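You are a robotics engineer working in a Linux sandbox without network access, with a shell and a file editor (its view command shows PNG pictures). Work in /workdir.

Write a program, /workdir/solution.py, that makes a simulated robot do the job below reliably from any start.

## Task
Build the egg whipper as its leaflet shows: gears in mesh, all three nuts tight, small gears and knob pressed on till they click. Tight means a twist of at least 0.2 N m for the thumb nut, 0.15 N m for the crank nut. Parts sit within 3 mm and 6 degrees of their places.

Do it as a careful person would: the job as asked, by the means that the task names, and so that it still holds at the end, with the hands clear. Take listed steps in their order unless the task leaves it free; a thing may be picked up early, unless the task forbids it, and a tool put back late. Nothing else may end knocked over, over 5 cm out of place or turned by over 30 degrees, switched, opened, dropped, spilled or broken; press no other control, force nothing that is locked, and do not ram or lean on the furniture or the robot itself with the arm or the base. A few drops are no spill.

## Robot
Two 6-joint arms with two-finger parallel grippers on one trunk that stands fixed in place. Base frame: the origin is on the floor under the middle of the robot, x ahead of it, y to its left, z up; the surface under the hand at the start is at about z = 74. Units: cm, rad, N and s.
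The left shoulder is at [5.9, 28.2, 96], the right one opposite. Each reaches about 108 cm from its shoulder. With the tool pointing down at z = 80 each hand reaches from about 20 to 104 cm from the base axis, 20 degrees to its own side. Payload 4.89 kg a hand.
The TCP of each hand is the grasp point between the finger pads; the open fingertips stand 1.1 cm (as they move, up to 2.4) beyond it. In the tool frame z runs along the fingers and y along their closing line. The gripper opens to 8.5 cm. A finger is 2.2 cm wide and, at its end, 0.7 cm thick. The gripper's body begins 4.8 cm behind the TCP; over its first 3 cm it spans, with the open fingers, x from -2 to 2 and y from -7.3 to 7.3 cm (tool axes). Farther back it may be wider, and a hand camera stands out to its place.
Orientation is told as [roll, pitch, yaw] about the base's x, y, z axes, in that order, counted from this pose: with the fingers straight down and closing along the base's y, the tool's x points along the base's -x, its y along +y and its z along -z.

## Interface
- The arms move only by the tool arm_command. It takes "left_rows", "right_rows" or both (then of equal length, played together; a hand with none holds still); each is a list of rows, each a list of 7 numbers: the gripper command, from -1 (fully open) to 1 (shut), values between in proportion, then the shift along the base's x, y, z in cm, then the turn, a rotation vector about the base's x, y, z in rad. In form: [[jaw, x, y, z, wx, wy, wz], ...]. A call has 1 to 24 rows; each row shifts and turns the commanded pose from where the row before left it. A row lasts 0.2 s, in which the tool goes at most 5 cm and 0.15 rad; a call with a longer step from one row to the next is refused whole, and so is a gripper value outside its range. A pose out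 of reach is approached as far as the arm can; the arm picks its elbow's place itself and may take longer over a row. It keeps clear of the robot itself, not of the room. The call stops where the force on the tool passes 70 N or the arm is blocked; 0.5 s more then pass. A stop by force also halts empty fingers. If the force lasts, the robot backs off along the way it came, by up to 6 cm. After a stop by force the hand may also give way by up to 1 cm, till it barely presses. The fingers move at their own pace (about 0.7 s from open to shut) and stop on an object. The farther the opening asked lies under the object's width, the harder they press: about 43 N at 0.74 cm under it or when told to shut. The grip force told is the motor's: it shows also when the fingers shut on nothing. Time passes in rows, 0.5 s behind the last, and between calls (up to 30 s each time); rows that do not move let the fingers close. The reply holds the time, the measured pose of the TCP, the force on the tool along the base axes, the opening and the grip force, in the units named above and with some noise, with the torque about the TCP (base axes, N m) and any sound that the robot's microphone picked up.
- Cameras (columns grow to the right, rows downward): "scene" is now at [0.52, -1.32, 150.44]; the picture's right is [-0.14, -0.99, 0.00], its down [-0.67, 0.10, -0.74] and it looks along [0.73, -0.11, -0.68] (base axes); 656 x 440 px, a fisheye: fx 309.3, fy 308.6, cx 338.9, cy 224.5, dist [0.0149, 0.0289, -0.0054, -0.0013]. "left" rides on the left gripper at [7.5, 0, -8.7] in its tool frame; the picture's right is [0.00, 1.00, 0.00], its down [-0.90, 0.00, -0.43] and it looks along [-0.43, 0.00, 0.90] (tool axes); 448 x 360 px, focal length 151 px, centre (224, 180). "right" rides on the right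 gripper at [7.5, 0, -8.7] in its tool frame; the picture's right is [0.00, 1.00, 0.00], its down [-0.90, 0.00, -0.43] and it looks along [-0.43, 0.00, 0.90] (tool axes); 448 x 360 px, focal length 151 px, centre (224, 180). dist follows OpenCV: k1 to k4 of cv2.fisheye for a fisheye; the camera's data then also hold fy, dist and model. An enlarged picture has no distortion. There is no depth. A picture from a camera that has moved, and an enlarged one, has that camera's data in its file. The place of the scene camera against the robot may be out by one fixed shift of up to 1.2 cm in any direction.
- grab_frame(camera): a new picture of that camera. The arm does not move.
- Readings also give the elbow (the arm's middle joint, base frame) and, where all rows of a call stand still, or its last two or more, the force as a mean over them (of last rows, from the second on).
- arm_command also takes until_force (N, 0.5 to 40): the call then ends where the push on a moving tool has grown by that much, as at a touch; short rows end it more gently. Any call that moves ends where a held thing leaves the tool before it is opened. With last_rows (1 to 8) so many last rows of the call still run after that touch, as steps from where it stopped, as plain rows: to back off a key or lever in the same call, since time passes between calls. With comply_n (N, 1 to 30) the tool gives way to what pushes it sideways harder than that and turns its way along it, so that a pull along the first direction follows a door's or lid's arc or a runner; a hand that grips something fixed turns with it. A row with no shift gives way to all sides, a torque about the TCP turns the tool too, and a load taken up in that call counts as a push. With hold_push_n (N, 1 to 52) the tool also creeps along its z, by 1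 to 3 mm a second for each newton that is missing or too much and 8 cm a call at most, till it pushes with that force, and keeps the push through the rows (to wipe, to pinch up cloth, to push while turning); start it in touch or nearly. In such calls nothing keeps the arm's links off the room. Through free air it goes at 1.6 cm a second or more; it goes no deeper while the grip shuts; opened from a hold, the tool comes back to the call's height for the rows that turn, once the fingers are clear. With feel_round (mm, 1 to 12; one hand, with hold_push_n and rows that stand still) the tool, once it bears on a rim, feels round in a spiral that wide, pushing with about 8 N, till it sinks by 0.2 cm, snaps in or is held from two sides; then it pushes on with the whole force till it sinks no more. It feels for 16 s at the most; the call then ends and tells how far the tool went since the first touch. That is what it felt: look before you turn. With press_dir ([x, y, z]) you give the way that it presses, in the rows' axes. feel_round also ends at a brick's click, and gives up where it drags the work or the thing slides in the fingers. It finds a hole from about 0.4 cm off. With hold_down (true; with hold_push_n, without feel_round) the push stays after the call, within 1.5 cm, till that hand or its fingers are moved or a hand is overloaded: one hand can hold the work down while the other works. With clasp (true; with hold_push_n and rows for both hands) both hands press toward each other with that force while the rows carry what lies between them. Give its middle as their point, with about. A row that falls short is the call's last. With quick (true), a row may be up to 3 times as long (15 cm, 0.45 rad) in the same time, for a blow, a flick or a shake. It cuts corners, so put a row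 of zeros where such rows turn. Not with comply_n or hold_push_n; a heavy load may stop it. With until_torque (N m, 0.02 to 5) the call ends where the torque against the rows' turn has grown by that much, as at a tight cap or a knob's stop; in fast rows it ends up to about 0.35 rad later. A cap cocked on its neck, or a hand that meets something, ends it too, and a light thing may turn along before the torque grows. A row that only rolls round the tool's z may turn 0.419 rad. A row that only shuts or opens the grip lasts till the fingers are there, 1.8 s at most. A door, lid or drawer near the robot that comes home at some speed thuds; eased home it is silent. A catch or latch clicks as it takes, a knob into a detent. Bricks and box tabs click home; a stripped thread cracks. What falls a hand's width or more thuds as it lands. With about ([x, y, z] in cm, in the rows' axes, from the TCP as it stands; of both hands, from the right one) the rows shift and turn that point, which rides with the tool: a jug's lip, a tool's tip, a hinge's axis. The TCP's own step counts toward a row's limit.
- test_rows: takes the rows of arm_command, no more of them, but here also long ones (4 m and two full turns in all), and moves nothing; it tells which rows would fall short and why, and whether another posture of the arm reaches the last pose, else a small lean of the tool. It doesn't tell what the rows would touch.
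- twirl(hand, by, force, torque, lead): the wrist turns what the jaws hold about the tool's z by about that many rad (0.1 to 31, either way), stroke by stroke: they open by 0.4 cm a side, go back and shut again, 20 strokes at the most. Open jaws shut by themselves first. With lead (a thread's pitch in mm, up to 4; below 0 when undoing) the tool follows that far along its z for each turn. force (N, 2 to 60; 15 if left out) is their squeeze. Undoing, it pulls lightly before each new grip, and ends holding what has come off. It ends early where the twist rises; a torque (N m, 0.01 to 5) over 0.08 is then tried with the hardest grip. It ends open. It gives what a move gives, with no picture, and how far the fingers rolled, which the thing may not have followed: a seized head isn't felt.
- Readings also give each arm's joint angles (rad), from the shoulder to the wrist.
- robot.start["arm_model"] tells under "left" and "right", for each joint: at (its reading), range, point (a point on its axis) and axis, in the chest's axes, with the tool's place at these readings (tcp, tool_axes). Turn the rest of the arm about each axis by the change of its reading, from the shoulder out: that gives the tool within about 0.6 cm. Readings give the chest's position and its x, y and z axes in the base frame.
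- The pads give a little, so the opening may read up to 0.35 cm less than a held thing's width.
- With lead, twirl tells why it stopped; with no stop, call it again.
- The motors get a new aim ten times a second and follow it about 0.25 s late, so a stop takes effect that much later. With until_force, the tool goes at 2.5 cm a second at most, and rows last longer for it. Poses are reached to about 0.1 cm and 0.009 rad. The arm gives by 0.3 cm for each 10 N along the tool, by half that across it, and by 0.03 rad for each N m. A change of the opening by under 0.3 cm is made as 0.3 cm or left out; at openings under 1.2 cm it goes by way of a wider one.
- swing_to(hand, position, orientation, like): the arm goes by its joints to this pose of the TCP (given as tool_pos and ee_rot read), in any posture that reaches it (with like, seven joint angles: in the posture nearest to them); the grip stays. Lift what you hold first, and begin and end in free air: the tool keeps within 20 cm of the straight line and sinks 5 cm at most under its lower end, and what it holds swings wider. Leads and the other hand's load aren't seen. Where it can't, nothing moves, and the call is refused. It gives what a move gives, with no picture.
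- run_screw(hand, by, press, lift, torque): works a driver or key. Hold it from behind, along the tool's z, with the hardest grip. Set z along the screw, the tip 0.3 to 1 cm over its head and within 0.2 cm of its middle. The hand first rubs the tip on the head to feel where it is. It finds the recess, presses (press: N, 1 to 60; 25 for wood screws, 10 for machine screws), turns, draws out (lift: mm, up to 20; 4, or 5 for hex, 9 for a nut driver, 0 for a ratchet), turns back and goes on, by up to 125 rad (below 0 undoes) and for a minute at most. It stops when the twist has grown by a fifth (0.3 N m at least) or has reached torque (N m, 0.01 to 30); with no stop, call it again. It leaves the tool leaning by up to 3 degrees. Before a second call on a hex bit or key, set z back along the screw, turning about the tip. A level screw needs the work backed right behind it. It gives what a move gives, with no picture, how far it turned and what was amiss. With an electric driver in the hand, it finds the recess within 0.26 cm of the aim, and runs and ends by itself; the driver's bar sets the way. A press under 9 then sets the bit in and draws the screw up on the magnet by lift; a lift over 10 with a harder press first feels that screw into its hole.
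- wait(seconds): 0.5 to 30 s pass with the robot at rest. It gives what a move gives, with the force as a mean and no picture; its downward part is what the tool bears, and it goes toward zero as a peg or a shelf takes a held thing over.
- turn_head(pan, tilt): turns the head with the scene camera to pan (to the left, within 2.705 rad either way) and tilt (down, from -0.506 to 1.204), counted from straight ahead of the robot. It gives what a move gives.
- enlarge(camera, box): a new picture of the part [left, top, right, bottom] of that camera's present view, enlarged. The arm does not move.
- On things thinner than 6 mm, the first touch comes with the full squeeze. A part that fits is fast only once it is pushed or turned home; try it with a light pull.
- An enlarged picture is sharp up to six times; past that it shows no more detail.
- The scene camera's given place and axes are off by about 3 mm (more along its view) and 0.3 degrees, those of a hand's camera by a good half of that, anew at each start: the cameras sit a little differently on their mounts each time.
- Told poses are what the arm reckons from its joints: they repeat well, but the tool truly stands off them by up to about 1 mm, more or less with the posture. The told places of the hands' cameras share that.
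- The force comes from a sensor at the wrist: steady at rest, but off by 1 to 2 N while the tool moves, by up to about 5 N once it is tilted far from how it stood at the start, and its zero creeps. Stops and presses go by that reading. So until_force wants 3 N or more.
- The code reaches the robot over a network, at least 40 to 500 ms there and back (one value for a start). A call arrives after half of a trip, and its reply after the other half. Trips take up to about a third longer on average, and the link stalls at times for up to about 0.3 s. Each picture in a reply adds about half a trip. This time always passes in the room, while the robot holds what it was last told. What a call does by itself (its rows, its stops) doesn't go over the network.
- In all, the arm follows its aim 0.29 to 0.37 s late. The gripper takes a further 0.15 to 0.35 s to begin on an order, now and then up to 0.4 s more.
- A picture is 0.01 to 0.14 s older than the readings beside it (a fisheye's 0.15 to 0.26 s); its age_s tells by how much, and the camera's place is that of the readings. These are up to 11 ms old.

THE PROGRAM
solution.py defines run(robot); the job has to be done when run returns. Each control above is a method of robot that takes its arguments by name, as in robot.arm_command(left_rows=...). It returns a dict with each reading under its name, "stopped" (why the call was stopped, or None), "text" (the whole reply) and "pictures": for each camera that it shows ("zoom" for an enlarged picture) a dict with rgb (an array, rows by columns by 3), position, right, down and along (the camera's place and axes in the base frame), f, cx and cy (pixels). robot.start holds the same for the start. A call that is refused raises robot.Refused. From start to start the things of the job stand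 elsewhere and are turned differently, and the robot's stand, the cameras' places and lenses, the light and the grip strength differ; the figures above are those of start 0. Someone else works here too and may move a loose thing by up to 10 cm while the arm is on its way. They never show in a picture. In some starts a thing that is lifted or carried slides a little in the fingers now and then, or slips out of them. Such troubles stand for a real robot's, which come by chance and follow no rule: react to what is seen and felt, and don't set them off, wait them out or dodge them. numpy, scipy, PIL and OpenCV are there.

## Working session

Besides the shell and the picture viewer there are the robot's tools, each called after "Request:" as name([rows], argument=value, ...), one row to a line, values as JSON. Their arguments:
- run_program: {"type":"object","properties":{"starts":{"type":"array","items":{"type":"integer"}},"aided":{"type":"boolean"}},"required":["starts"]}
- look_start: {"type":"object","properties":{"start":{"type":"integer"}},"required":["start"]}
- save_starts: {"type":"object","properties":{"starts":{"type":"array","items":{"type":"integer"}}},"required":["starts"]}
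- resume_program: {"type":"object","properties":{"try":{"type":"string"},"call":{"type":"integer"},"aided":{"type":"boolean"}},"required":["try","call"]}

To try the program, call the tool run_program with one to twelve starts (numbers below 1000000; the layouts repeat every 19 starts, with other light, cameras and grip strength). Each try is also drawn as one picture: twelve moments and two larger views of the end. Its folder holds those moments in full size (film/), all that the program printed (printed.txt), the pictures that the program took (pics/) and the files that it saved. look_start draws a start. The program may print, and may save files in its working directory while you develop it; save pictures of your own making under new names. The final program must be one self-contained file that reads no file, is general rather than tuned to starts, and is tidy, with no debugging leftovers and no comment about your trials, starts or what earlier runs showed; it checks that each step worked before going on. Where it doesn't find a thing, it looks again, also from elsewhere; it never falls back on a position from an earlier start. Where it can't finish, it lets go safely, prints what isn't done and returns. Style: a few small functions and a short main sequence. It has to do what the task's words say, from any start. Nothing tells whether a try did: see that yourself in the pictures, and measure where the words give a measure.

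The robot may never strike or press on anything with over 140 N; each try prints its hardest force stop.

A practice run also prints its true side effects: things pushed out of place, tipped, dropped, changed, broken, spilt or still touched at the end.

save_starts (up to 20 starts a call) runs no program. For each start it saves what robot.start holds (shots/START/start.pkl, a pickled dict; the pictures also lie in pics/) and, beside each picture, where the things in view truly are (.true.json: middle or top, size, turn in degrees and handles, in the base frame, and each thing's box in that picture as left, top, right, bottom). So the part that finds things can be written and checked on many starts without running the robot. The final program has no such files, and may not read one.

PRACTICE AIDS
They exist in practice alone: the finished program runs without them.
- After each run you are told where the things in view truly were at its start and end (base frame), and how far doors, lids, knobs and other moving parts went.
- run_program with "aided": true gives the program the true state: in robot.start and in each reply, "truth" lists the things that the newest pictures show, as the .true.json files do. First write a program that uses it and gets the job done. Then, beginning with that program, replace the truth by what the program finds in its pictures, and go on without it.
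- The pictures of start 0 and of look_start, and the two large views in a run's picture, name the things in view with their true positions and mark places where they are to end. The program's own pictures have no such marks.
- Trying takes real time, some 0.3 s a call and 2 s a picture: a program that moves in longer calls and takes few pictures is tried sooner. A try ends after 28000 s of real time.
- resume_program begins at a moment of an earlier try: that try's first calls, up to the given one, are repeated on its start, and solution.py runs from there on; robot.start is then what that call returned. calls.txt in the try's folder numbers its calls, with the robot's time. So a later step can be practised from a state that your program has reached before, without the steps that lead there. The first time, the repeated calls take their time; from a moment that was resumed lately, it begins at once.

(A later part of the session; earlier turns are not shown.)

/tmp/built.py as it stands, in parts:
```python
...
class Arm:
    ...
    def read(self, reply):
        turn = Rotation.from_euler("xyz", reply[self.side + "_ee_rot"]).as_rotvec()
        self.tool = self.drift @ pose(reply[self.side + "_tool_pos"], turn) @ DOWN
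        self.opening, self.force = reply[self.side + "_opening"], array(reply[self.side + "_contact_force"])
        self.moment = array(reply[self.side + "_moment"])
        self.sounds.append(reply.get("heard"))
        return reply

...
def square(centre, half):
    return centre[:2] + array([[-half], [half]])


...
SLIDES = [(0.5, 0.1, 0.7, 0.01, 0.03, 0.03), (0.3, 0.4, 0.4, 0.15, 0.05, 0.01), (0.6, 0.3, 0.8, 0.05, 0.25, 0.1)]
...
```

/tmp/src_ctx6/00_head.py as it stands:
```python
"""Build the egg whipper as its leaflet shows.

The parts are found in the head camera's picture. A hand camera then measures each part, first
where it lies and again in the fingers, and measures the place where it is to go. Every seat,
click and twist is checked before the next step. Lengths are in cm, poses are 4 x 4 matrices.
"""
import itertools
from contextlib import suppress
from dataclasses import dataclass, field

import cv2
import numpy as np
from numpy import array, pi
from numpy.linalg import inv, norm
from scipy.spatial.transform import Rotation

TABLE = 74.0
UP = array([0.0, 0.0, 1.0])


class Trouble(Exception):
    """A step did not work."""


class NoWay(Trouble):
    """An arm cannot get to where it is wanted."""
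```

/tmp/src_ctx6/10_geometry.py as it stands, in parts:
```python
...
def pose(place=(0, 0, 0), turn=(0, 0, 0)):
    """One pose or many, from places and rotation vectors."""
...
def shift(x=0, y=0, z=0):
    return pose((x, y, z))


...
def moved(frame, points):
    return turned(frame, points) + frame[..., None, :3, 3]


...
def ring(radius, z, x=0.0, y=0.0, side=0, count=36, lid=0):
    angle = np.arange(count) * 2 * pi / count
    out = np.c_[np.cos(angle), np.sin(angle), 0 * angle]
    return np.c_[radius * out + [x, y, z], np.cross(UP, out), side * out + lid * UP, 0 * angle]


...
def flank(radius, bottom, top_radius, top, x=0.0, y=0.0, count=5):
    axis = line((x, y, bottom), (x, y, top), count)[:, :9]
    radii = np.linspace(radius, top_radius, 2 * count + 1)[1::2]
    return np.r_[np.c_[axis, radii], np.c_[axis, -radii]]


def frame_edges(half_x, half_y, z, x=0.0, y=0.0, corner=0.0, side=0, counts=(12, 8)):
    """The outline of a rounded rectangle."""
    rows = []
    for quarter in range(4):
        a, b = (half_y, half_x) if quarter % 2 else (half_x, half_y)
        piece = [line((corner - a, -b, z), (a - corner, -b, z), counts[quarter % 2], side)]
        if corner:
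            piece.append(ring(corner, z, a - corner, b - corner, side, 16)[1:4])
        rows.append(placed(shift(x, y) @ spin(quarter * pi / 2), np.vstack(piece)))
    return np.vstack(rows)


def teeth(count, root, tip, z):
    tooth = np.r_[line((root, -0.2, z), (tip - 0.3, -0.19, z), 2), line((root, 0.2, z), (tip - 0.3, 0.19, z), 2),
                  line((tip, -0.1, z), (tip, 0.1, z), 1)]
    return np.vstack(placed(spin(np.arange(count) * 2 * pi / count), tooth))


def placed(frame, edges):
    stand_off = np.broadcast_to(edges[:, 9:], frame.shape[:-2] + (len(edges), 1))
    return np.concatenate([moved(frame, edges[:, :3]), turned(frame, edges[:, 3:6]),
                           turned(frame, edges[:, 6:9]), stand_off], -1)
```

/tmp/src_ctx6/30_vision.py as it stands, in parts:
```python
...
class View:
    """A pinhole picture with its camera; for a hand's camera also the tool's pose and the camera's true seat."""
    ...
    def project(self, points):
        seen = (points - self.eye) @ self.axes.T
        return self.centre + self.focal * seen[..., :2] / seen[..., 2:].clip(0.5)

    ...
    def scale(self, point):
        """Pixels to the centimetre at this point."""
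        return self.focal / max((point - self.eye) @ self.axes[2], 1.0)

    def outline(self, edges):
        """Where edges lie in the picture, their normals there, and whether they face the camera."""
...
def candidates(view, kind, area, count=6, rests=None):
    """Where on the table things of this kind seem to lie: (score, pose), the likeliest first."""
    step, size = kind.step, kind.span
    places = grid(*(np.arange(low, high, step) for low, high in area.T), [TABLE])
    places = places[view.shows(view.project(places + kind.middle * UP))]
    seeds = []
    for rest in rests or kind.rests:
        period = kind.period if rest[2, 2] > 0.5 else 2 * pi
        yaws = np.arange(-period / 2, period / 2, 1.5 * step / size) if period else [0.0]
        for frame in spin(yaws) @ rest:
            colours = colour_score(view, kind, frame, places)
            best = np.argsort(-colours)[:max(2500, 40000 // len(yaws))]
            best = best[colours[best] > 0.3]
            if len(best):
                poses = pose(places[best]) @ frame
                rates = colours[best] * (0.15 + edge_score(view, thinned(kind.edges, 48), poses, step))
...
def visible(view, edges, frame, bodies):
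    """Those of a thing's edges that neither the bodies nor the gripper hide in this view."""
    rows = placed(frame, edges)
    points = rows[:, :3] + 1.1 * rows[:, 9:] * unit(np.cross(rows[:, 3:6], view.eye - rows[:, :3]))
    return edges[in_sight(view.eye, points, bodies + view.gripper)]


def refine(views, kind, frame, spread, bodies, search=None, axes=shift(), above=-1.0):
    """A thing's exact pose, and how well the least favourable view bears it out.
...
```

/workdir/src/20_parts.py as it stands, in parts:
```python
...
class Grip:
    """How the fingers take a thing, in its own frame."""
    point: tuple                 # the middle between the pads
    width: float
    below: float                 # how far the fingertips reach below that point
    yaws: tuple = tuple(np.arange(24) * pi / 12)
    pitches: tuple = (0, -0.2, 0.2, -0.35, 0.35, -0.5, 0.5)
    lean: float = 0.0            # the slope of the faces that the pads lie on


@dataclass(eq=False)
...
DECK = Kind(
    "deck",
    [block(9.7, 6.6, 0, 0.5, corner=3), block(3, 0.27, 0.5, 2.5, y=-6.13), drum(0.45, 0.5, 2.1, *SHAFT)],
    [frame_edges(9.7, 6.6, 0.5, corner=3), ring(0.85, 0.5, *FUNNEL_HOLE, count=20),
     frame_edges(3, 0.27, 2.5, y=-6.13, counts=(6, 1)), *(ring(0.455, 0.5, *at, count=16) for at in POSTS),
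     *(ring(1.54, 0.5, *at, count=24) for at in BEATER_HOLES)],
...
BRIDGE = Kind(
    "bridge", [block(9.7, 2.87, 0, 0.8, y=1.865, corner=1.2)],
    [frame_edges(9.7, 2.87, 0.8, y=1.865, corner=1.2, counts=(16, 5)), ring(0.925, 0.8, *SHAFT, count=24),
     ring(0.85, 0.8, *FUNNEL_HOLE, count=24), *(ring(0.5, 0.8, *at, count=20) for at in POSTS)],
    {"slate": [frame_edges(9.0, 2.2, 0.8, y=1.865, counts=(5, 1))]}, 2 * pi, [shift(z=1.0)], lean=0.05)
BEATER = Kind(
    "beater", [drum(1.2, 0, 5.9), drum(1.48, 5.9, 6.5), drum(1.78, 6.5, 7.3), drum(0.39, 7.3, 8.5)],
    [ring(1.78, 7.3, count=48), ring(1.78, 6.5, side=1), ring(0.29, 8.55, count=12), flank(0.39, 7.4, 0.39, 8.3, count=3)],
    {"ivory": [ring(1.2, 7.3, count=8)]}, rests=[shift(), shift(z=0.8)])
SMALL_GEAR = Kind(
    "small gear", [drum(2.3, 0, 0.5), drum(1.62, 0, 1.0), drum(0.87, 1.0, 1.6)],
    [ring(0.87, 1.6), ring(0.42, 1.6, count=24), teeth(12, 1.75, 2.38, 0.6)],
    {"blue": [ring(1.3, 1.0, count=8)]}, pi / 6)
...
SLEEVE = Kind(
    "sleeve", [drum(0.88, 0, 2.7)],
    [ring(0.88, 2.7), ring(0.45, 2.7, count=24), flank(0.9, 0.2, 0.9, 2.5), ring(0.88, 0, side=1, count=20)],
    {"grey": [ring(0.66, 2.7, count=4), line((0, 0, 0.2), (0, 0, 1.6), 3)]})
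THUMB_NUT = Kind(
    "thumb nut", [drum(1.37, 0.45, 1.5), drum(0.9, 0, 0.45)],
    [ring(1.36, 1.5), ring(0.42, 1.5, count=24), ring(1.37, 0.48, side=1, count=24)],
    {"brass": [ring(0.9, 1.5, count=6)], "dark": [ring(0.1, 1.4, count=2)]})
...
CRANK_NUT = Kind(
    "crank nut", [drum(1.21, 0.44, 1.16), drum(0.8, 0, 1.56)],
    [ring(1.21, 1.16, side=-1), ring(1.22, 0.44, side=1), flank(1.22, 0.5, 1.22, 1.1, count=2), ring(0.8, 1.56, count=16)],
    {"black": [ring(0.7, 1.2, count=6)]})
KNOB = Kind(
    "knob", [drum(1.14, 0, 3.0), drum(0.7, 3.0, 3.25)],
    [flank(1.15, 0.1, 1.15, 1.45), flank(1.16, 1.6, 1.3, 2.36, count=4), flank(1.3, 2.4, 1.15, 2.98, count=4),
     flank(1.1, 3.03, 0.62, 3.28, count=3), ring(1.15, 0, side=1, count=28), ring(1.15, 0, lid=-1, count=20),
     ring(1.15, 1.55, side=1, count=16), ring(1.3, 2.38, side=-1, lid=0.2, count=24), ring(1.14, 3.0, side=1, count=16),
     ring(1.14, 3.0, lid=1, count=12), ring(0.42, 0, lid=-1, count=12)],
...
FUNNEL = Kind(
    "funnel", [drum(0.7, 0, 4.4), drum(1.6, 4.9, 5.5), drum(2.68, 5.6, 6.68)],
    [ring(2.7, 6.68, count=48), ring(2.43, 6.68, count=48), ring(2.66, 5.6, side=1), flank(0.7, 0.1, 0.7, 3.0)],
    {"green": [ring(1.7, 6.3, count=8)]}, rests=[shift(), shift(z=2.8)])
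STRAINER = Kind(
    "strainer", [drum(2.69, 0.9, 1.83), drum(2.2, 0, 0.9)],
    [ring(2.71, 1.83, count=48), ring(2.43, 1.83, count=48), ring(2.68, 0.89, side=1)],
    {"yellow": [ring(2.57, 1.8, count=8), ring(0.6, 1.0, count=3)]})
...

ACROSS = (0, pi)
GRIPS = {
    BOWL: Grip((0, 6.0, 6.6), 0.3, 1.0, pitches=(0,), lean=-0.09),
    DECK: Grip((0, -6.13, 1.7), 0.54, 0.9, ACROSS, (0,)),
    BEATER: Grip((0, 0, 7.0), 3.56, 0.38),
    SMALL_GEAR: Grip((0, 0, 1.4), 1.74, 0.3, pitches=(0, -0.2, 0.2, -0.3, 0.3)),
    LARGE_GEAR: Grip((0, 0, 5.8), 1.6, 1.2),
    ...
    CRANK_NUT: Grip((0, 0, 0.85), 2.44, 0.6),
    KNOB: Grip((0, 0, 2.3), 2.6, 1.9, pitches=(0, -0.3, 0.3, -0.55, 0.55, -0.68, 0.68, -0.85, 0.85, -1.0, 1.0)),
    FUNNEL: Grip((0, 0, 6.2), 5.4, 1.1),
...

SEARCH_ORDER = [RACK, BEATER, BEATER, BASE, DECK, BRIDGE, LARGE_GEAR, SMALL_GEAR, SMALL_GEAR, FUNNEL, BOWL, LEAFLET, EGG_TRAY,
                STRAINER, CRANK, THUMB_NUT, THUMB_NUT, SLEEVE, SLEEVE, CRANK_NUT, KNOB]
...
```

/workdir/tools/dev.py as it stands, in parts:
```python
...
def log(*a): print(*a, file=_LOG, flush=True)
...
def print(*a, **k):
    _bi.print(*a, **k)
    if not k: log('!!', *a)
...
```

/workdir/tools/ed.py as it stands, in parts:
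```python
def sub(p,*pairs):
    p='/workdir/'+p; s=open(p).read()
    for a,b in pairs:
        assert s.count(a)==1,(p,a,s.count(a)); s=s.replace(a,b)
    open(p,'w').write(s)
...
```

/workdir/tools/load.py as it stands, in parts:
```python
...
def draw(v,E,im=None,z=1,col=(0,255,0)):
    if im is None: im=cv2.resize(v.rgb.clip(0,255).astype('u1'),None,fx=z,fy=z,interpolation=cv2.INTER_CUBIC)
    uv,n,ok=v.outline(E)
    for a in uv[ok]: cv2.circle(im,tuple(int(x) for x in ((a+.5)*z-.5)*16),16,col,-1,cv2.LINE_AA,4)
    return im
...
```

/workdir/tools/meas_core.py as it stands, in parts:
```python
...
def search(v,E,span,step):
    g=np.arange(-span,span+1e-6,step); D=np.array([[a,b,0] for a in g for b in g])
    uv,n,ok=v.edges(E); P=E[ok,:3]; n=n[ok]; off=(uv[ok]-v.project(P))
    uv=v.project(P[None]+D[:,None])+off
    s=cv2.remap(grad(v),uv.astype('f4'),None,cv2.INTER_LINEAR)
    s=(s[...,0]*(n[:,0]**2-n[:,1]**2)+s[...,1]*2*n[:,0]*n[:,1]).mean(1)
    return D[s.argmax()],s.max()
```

```bash
cd /workdir && cat > tools/slips.py <<'E'
import re,glob,sys
for f in sorted(sum((glob.glob(f'/workdir/runs/{int(r):03d}_*/full.txt') for r in sys.argv[1:]),[])):
    calls=re.split(r'^#(?=\d+ )',open(f).read(),flags=re.M)[1:]; log=open(f.replace('full','log')).read()
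    ev=[int(m) for m in re.findall(r'#(\d+) .*left the tool',log)]
    print(f.split('/')[-2],'picks',log.count('  pick '),'not-in-fingers',len(re.findall('not in the fingers|has left the fingers',log)),'slips',ev)
    for e in ev:
        i=[k for k,c in enumerate(calls) if c.startswith('%d '%e)][0]; side='left' if '(left hand)' in calls[i] else 'right'
        out=[]
        for c in calls[max(0,i-7):i+1]:
            m=re.search(r'time: ([\d.]+)',c)
            if m: out.append('t%s z%.0f o%s'%(m[1],eval(re.search(side+r'_tool_pos: (.*)',c)[1])[2],re.search(side+r'_opening: (.*)',c)[1]))
        print('    ',re.findall(r'pick \w+ ([a-z ]+)',log[:log.index('#%d '%e)])[-1],' | '.join(out))
E
python3 tools/slips.py 19 20 21; grep -B6 -A6 "not in the fingers" runs/021_*/log.txt | cut -c15-200; grep -B8 "cannot be gripped" runs/021_*/log.txt | cut -c11-170
```

```text
019_start0 picks 21 not-in-fingers 0 slips []
019_start1 picks 19 not-in-fingers 0 slips []
019_start4 picks 18 not-in-fingers 0 slips []
019_start7 picks 13 not-in-fingers 0 slips []
020_start2 picks 20 not-in-fingers 0 slips [380]
     knob  t1161.7 z81 o4.0 | t1163.6 z80 o4.0 | t1166.0 z78 o4.0 | t1167.9 z78 o2.12 | t1170.2 z80 o0.0
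020_start3 picks 21 not-in-fingers 0 slips []
020_start5 picks 20 not-in-fingers 0 slips [365]
     crank nut  t799.6 z80 o3.72 | t800.6 z79 o3.72 | t802.5 z77 o3.72 | t803.8 z77 o2.48 | t805.6 z80 o2.48 | t807.5 z89 o0.0
020_start6 picks 24 not-in-fingers 0 slips [540]
     strainer  t1231.7 z80 o6.79 | t1232.7 z79 o6.79 | t1234.4 z77 o6.79 | t1236.4 z77 o5.34 | t1238.1 z80 o4.29
021_start10 picks 14 not-in-fingers 0 slips []
021_start12 picks 16 not-in-fingers 0 slips []
021_start8 picks 15 not-in-fingers 0 slips [333]
     small gear  t488.1 z80 o3.12 | t490.7 z79 o3.12 | t492.4 z78 o3.12 | t494.0 z78 o1.72 | t496.8 z81 o0.0
021_start9 picks 16 not-in-fingers 1 slips [46, 120]
     sleeve  t74.3 z81 o3.2 | t75.4 z80 o3.2 | t77.3 z78 o3.2 | t78.8 z78 o1.76 | t80.6 z81 o1.76 | t85.4 z90 o0.0
     thumb nut  t162.6 z80 o4.19 | t163.8 z79 o4.19 | t165.4 z77 o4.19 | t166.7 z77 o2.8 | t168.6 z80 o0.0
9/log.txt-  v047 fit sleeve n=1 sup=0.31 at [73.72  56.926 73.998] d=[-0.072  0.088 -0.002] tilt=[-0.  0.] dyaw=0.000
9/log.txt-  v048 fit sleeve n=1 sup=0.58 at [71.003 49.535 73.998] d=[-0.002 -0.224 -0.002] tilt=[-0. -0.] dyaw=0.000
9/log.txt-  v049 fit sleeve n=1 sup=0.10 at [89.756 51.962 74.001] d=[ 0.023 -0.035  0.001] tilt=[ 0. -0.] dyaw=0.000
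9/log.txt-  v050 fit sleeve n=1 sup=0.60 at [69.76  49.    74.004] d=[-0.143 -0.12   0.004] tilt=[-0. -0.] dyaw=-0.000
9/log.txt-  pick left sleeve [69.76  49.    74.004] tilt 0
9/log.txt-  v051 fit sleeve n=2 sup=0.48 at [69.75  48.991 74.001] d=[-0.01  -0.009 -0.003] tilt=[-0. -0.] dyaw=-0.000
9/log.txt:FAILED sleeve the sleeve is not in the fingers
9/log.txt-  #209 r297 wait {'seconds': 0.5} z=112.02 F=[0.3 0.2 0.2] M=[-0.05  0.03  0.02] open=2.16  
9/log.txt-  #210 r298 wait {'seconds': 0.5} z=112.02 F=[0.  0.2 0.2] M=[-0.05 -0.01  0.02] open=2.16  
9/log.txt-  v052 overview
9/log.txt-  v053 fit funnel n=1 sup=1.00 at [ 62.962 -32.345  73.948] d=[-0.001 -0.004 -0.052] tilt=[-0. -0.] dyaw=0.000
9/log.txt-  pick right funnel [ 62.962 -32.345  73.948] tilt 0
9/log.txt-  v054 fit funnel n=2 sup=0.99 at [ 62.957 -32.339  73.925] d=[-0.005  0.007 -0.022] tilt=[-0.  0.] dyaw=-0.000
tart10/log.txt-  held open=2.00
tart10/log.txt-  v044 fit crank n=1 sup=0.99 at [51.482 25.534 90.047] d=[-0.008  0.003 -0.004] tilt=[-0.     0.002] dyaw=0.001
tart10/log.txt-  #195 r331 arm_c {} z=92.61 F=[-0.3  0.1  0.3] M=[ 0.   -0.05  0.02] open=2.60  [('heard', 'thud')]
tart10/log.txt-  #196 r333 wait {'seconds': 1.5} z=112.06 F=[-0.3  0.  -0.4] M=[-0.02 -0.05  0.  ] open=2.15  
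tart10/log.txt-DROP 5 crank h 16 v 2 at [53.  34.5] [(array([-1. , -8.6,  1.2]), 0)]
tart10/log.txt-  v045 overview
tart10/log.txt-  v046 fit sleeve n=1 sup=1.00 at [55.448 21.866 73.973] d=[ 0.01  -0.005 -0.027] tilt=[ 0. -0.] dyaw=0.000
tart10/log.txt-  v047 overview
tart10/log.txt:FAILED sleeve the sleeve cannot be gripped where it lies

tart10/log.txt-  v067 fit beater n=1 sup=0.37 at [ 56.883 -20.027  74.802] d=[-0.031 -0.033  0.002] tilt=[-0. -0.] dyaw=-0.000
tart10/log.txt-  v068 fit beater n=1 sup=0.38 at [ 57.815 -18.956  74.793] d=[-0.173  0.089 -0.007] tilt=[-0.001  0.   ] dyaw=0.000
tart10/log.txt-  v069 fit beater n=1 sup=0.20 at [ 55.557 -16.54   73.996] d=[-0.056 -0.057 -0.004] tilt=[-0. -0.] dyaw=0.000
tart10/log.txt-  v070 fit beater n=1 sup=0.17 at [ 55.578 -16.697  74.802] d=[-0.079  0.18   0.002] tilt=[-0.     0.001] dyaw=-0.000
tart10/log.txt-  v071 fit beater n=1 sup=0.37 at [ 55.496 -15.475  74.004] d=[-0.051  0.226  0.004] tilt=[-0.     0.001] dyaw=-0.000
tart10/log.txt-  v072 overview
tart10/log.txt-  v073 fit beater n=1 sup=1.00 at [43.323  4.087 73.992] d=[-0.023 -0.007 -0.008] tilt=[-0. -0.] dyaw=0.000
tart10/log.txt-  v074 overview
tart10/log.txt:FAILED beater the beater cannot be gripped where it lies

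tart8/log.txt-  v062 fit strainer n=1 sup=0.94 at [ 54.275 -49.489  83.95 ] d=[0.001 0.006 0.001] tilt=[ 0.005 -0.005] dyaw=-0.000
tart8/log.txt-  #283 r418 arm_c {} z=86.97 F=[-0.6 -0.5  0.2] M=[ 0.04 -0.05  0.03] open=6.01  [('heard', 'thud')]
tart8/log.txt-  #284 r419 wait {'seconds': 1.5} z=86.97 F=[-0.9 -0.7  0.4] M=[ 0.06 -0.1   0.03] open=6.01  
tart8/log.txt-DROP 9 strainer h 10 v 2 at [ 54.  -40.5] [(array([  0. , -13.2,   0.9]), 180)]
tart8/log.txt-  v063 overview
tart8/log.txt-  v064 overview
tart8/log.txt-  v065 fit beater n=1 sup=1.00 at [ 42.972 -28.074  73.995] d=[-0.031 -0.001 -0.005] tilt=[-0. -0.] dyaw=0.000
tart8/log.txt-  v066 overview
tart8/log.txt:FAILED beater the beater cannot be gripped where it lies
```

```bash
cd /workdir && cat > /tmp/m.py <<'E'
import cv2,glob,pickle,numpy as np,sys
ims=[]
for f in sorted(glob.glob('runs/021_*/d*_true.pkl')):
    name,seat,T=pickle.load(open(f,'rb')); tilt=T[0].get('tilt') if T else None
    if (tilt or 0)>20 or name in('crank nut','knob'):
        im=cv2.imread(f.replace('true.pkl','near.jpg' if T else 'wide.jpg'))
        if im is None: continue
        if T: im=im[50:310,62:386]
        im=cv2.resize(im,(324,260)); cv2.putText(im,'%s %s %s %s'%(f.split('/')[1][9:],f[-11:-9],name,tilt),(3,14),0,.5,(255,0,255),1); ims.append((name,im))
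ims=[i for _,i in sorted(ims,key=lambda a:a[0])]
while len(ims)%6: ims.append(0*ims[0])
cv2.imwrite('/tmp/vv.png',np.vstack([np.hstack(ims[i:i+6]) for i in range(0,len(ims),6)]))
E
python3 /tmp/m.py
```

```text
(no output)
```

View /tmp/vv.png

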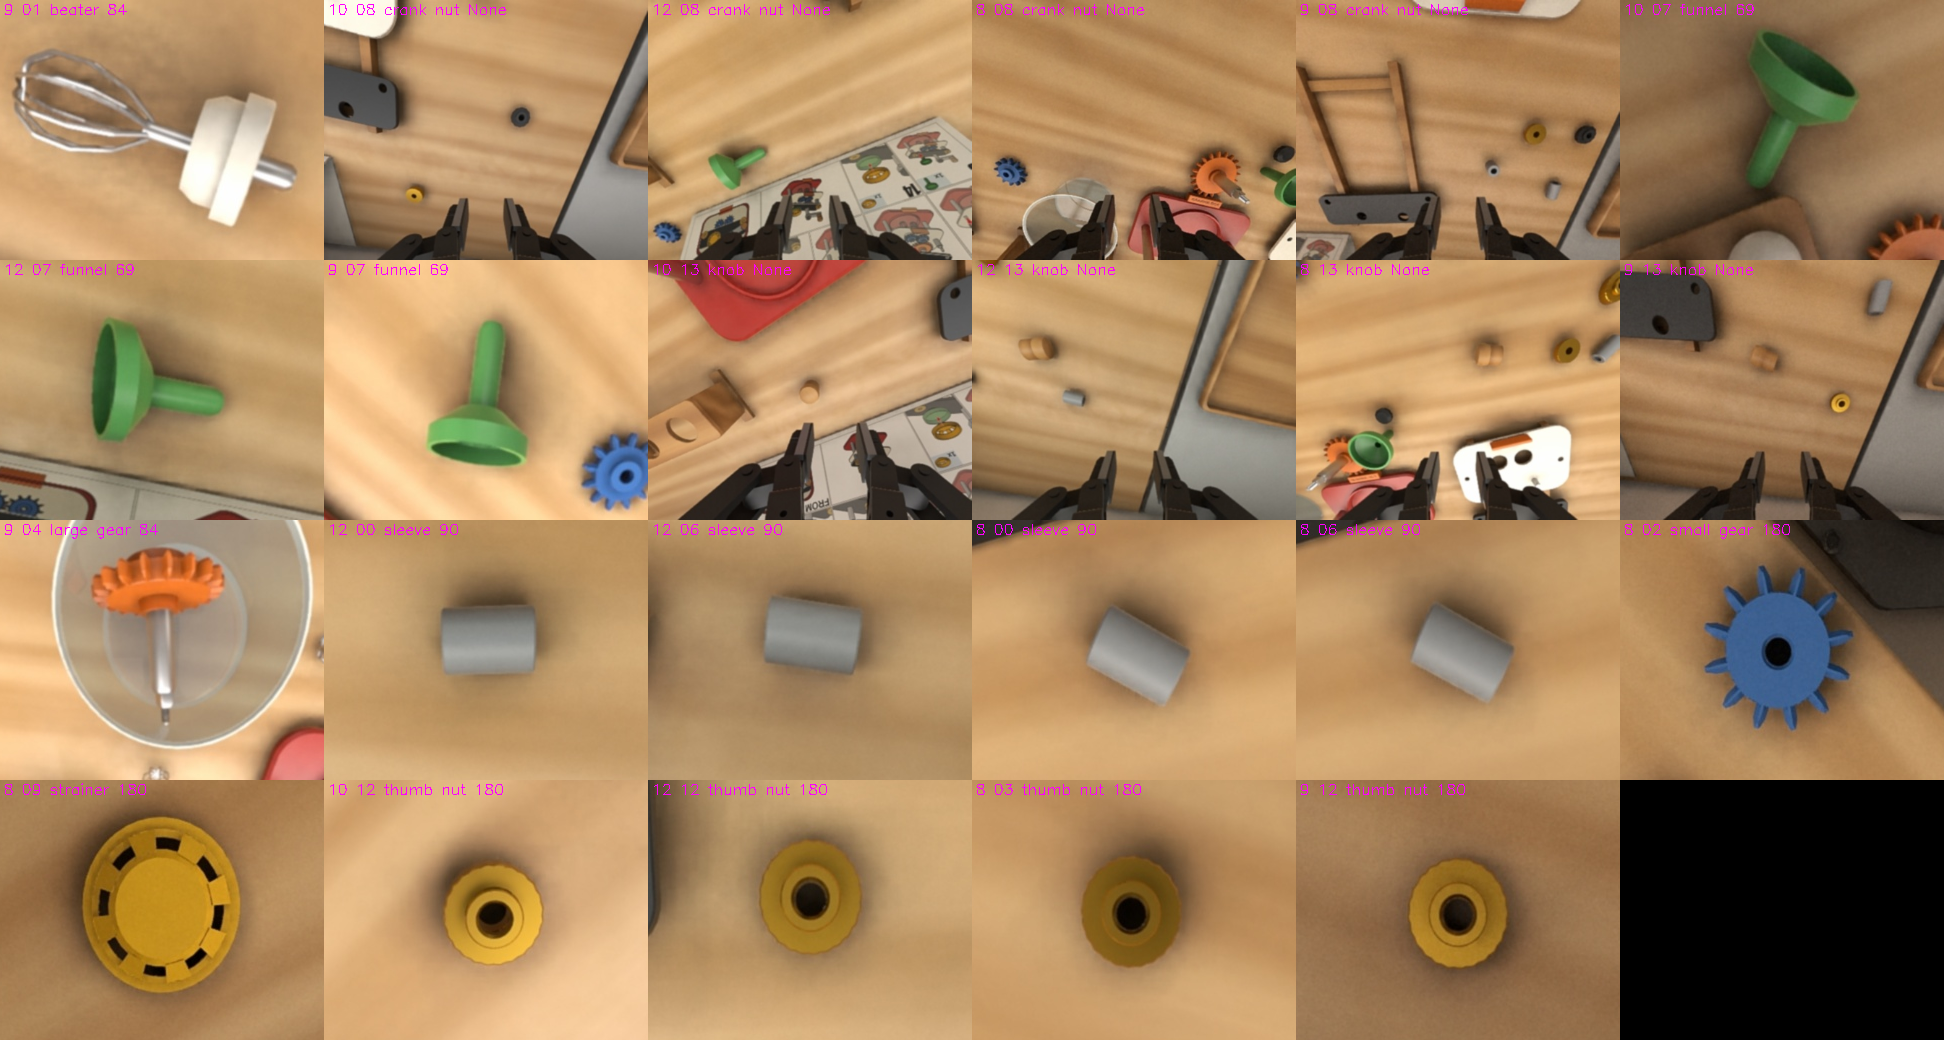

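```bash
cd /workdir
python3 - <<'E'
exec(open('tools/ed.py').read())
sub('src/00_head.py',("from dataclasses import dataclass, field","from dataclasses import dataclass, field, replace"))
sub('src/10_geometry.py',("def frame_edges(",'''def lathed(*corners):
    """All the edges of a round body, from the radius and height of each corner of its outline."""
    flanks = [flank(*low, *high, count=int(2 + 2 * (high[1] - low[1]))) for low, high in zip(corners, corners[1:]) if high[1] > low[1]]
    return np.vstack(flanks + [ring(radius, z, count=int(14 + 6 * radius)) for radius, z in corners])


def frame_edges('''))
sub('src/20_parts.py',
("    lean: float = 0.0            # the slope of the faces that the pads lie on\n",
 "    lean: float = 0.0            # the slope of the faces that the pads lie on\n    asides: tuple = (0.45,)      # how far from the pads' middle line that point may lie, toward their lower edge\n"),
("""    KNOB: Grip((0, 0, 2.3), 2.6, 1.9, pitches=(0, -0.3, 0.3, -0.55, 0.55, -0.68, 0.68, -0.85, 0.85, -1.0, 1.0)),""",
 """    KNOB: Grip((0, 0, 2.3), 2.6, 1.9, pitches=STEEP),"""),
("ACROSS = (0, pi)\n","ACROSS = (0, pi)\nSTEEP = (0, -0.3, 0.3, -0.55, 0.55, -0.68, 0.68, -0.85, 0.85, -1.07, 1.07)\n"),
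("SEARCH_ORDER = [",'''
def tumbled(kind, edges, radius, z, tilts, step=0.0):
    """The kind as it looks from all sides, resting at any of the tilts, and gripped where it has this radius."""
    edges = np.vstack(edges)
    rests = [pose(turn=(0, tilt, 0)) @ shift(z=-z) for tilt in (0, *tilts)]
    rests = [shift(z=-moved(rest, edges[:, :3])[:, 2].min()) @ rest for rest in rests]
    colour = next(iter(kind.spots))
    fallen = replace(kind, edges=[edges], spots={colour: [ring(0.6 * radius, z, count=8)]}, rests=rests, step=step)
    GRIPS[fallen] = Grip((0, 0, z), 2 * radius, 1.3, tuple(np.arange(12) * pi / 6), STEEP, asides=(0.45, -0.45))
    return fallen


# What a part may be taken for once it has been dropped.
TUMBLED = {kind.name: kind for kind in (
    replace(DECK, edges=[DECK.edges], spots={key: [rows] for key, rows in DECK.spots.items()}, lean=0.2),
    replace(BRIDGE, edges=[BRIDGE.edges], spots={key: [rows] for key, rows in BRIDGE.spots.items()}, lean=0.2),
    tumbled(BEATER, [lathed((1.05, 5.25), (1.48, 5.75), (1.48, 6.5), (1.78, 6.5), (1.78, 7.3), (0.39, 7.3), (0.39, 8.4)),
                     flank(0.2, 3.9, 0.2, 5.2, count=3), ring(1.0, 0, count=4), ring(1.2, 1.3, count=4)], 1.78, 6.9, [1.47]),
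    tumbled(SMALL_GEAR, [lathed((0.45, 0), (1.62, 0), (1.62, 1.0), (0.87, 1.0), (0.87, 1.6), (0.42, 1.6)),
                         teeth(12, 1.75, 2.38, 0.25)], 2.36, 0.25, [1.25, pi]),
    tumbled(SLEEVE, [lathed((0.45, 0), (0.88, 0), (0.88, 2.7), (0.45, 2.7))], 0.9, 1.35, [pi / 2]),
    tumbled(THUMB_NUT, [lathed((0.45, 0), (0.7, 0), (0.7, 0.45), (1.37, 0.45), (1.37, 1.5), (0.42, 1.5))], 1.38, 0.9, [pi / 2, pi]),
    tumbled(CRANK_NUT, [lathed((0.33, 0), (0.7, 0), (0.7, 0.44), (1.21, 0.44), (1.21, 1.16), (0.8, 1.56))], 1.22, 0.8, [pi / 2, pi]),
    tumbled(FUNNEL, [lathed((0.7, 0), (0.7, 4.2), (1.3, 4.2), (2.68, 5.6), (2.7, 6.68), (2.43, 6.68))], 2.7, 6.15, [1.2, pi]),
    tumbled(STRAINER, [lathed((1.55, 0), (2.68, 0.89), (2.71, 1.83), (2.43, 1.83))], 2.7, 1.3, [pi / 2, pi]))}

SEARCH_ORDER = ['''))
sub('src/30_vision.py',("period = kind.period if rest[2, 2] > 0.5 else 2 * pi","period = kind.period if abs(rest[2, 2]) > 0.7 else 2 * pi"))
E
cat >> tools/load.py <<'E'
def viewfile(f):
    v=View.__new__(View); rgb,v.eye,v.axes,v.focal,v.centre,v.tool,v.gripper=pickle.load(open(f,'rb')); v.rgb=rgb.astype('f4'); v.open=np.ones(rgb.shape[:2],'f4'); v.cache={}; return v
def sheet(ims,cols=4,size=(448,360)):
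    ims=[cv2.resize(i,size) for i in ims]
    while len(ims)%cols: ims.append(0*ims[0])
    cv2.imwrite('/tmp/vv.png',np.vstack([np.hstack(ims[i:i+cols]) for i in range(0,len(ims),cols)])[...,::-1])
E
cat > /tmp/k.py <<'E'
exec(open('/workdir/tools/load.py').read())
ims=[]
for s,n in [(9,1),(10,7),(12,7),(12,0),(8,2),(8,9),(10,12),(9,12)]:
    name,seat,T=pickle.load(open(f'runs/021_start{s}/d{n:02d}_true.pkl','rb')); v=viewfile(f'runs/021_start{s}/d{n:02d}_near.pkl'); k=TUMBLED[name]
    rest=min(k.rests,key=lambda r:abs(np.degrees(np.arccos(r[2,2].clip(-1,1)))-T[0]['tilt']))
    sc,F=candidates(v,k,square(array(T[0]['centre']),4),3,[rest])[0]
    F,sup=refine([v],k,F,(.3,.3,.05,.004,.004,.1),[])
    print(name,'%.2f %.2f'%(sc,sup),F[:3,3])
    c=v.project(moved(F,array([[0,0,k.height/2]])))[0].astype(int)*2; h=int(max(k.radius,k.height/2)*1.25*v.scale(F[:3,3]))*2
    im=draw(v,placed(F,visible(v,k.edges,F,[(k.blocks,F)])),z=2); im=cv2.getRectSubPix(im,(2*h,2*h),tuple(c.astype(float))); ims.append(im)
sheet(ims,4,(480,480))
E
OMP_NUM_THREADS=1 python3 /tmp/k.py
```

```text
beater 0.54 0.67 [ 46.338 -13.188  75.122]
funnel 0.39 0.52 [ 58.567 -48.91   74.646]
funnel 0.52 0.58 [ 77.838 -10.961  74.642]
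sleeve 0.71 0.88 [56.432 30.093 74.881]
small gear 0.69 0.93 [34.672  3.03  75.608]
strainer 0.63 0.75 [ 54.058 -53.617  75.848]
thumb nut 0.78 0.83 [ 58.18  -26.679  75.5  ]
thumb nut 0.83 0.80 [82.571 48.288 75.501]
```

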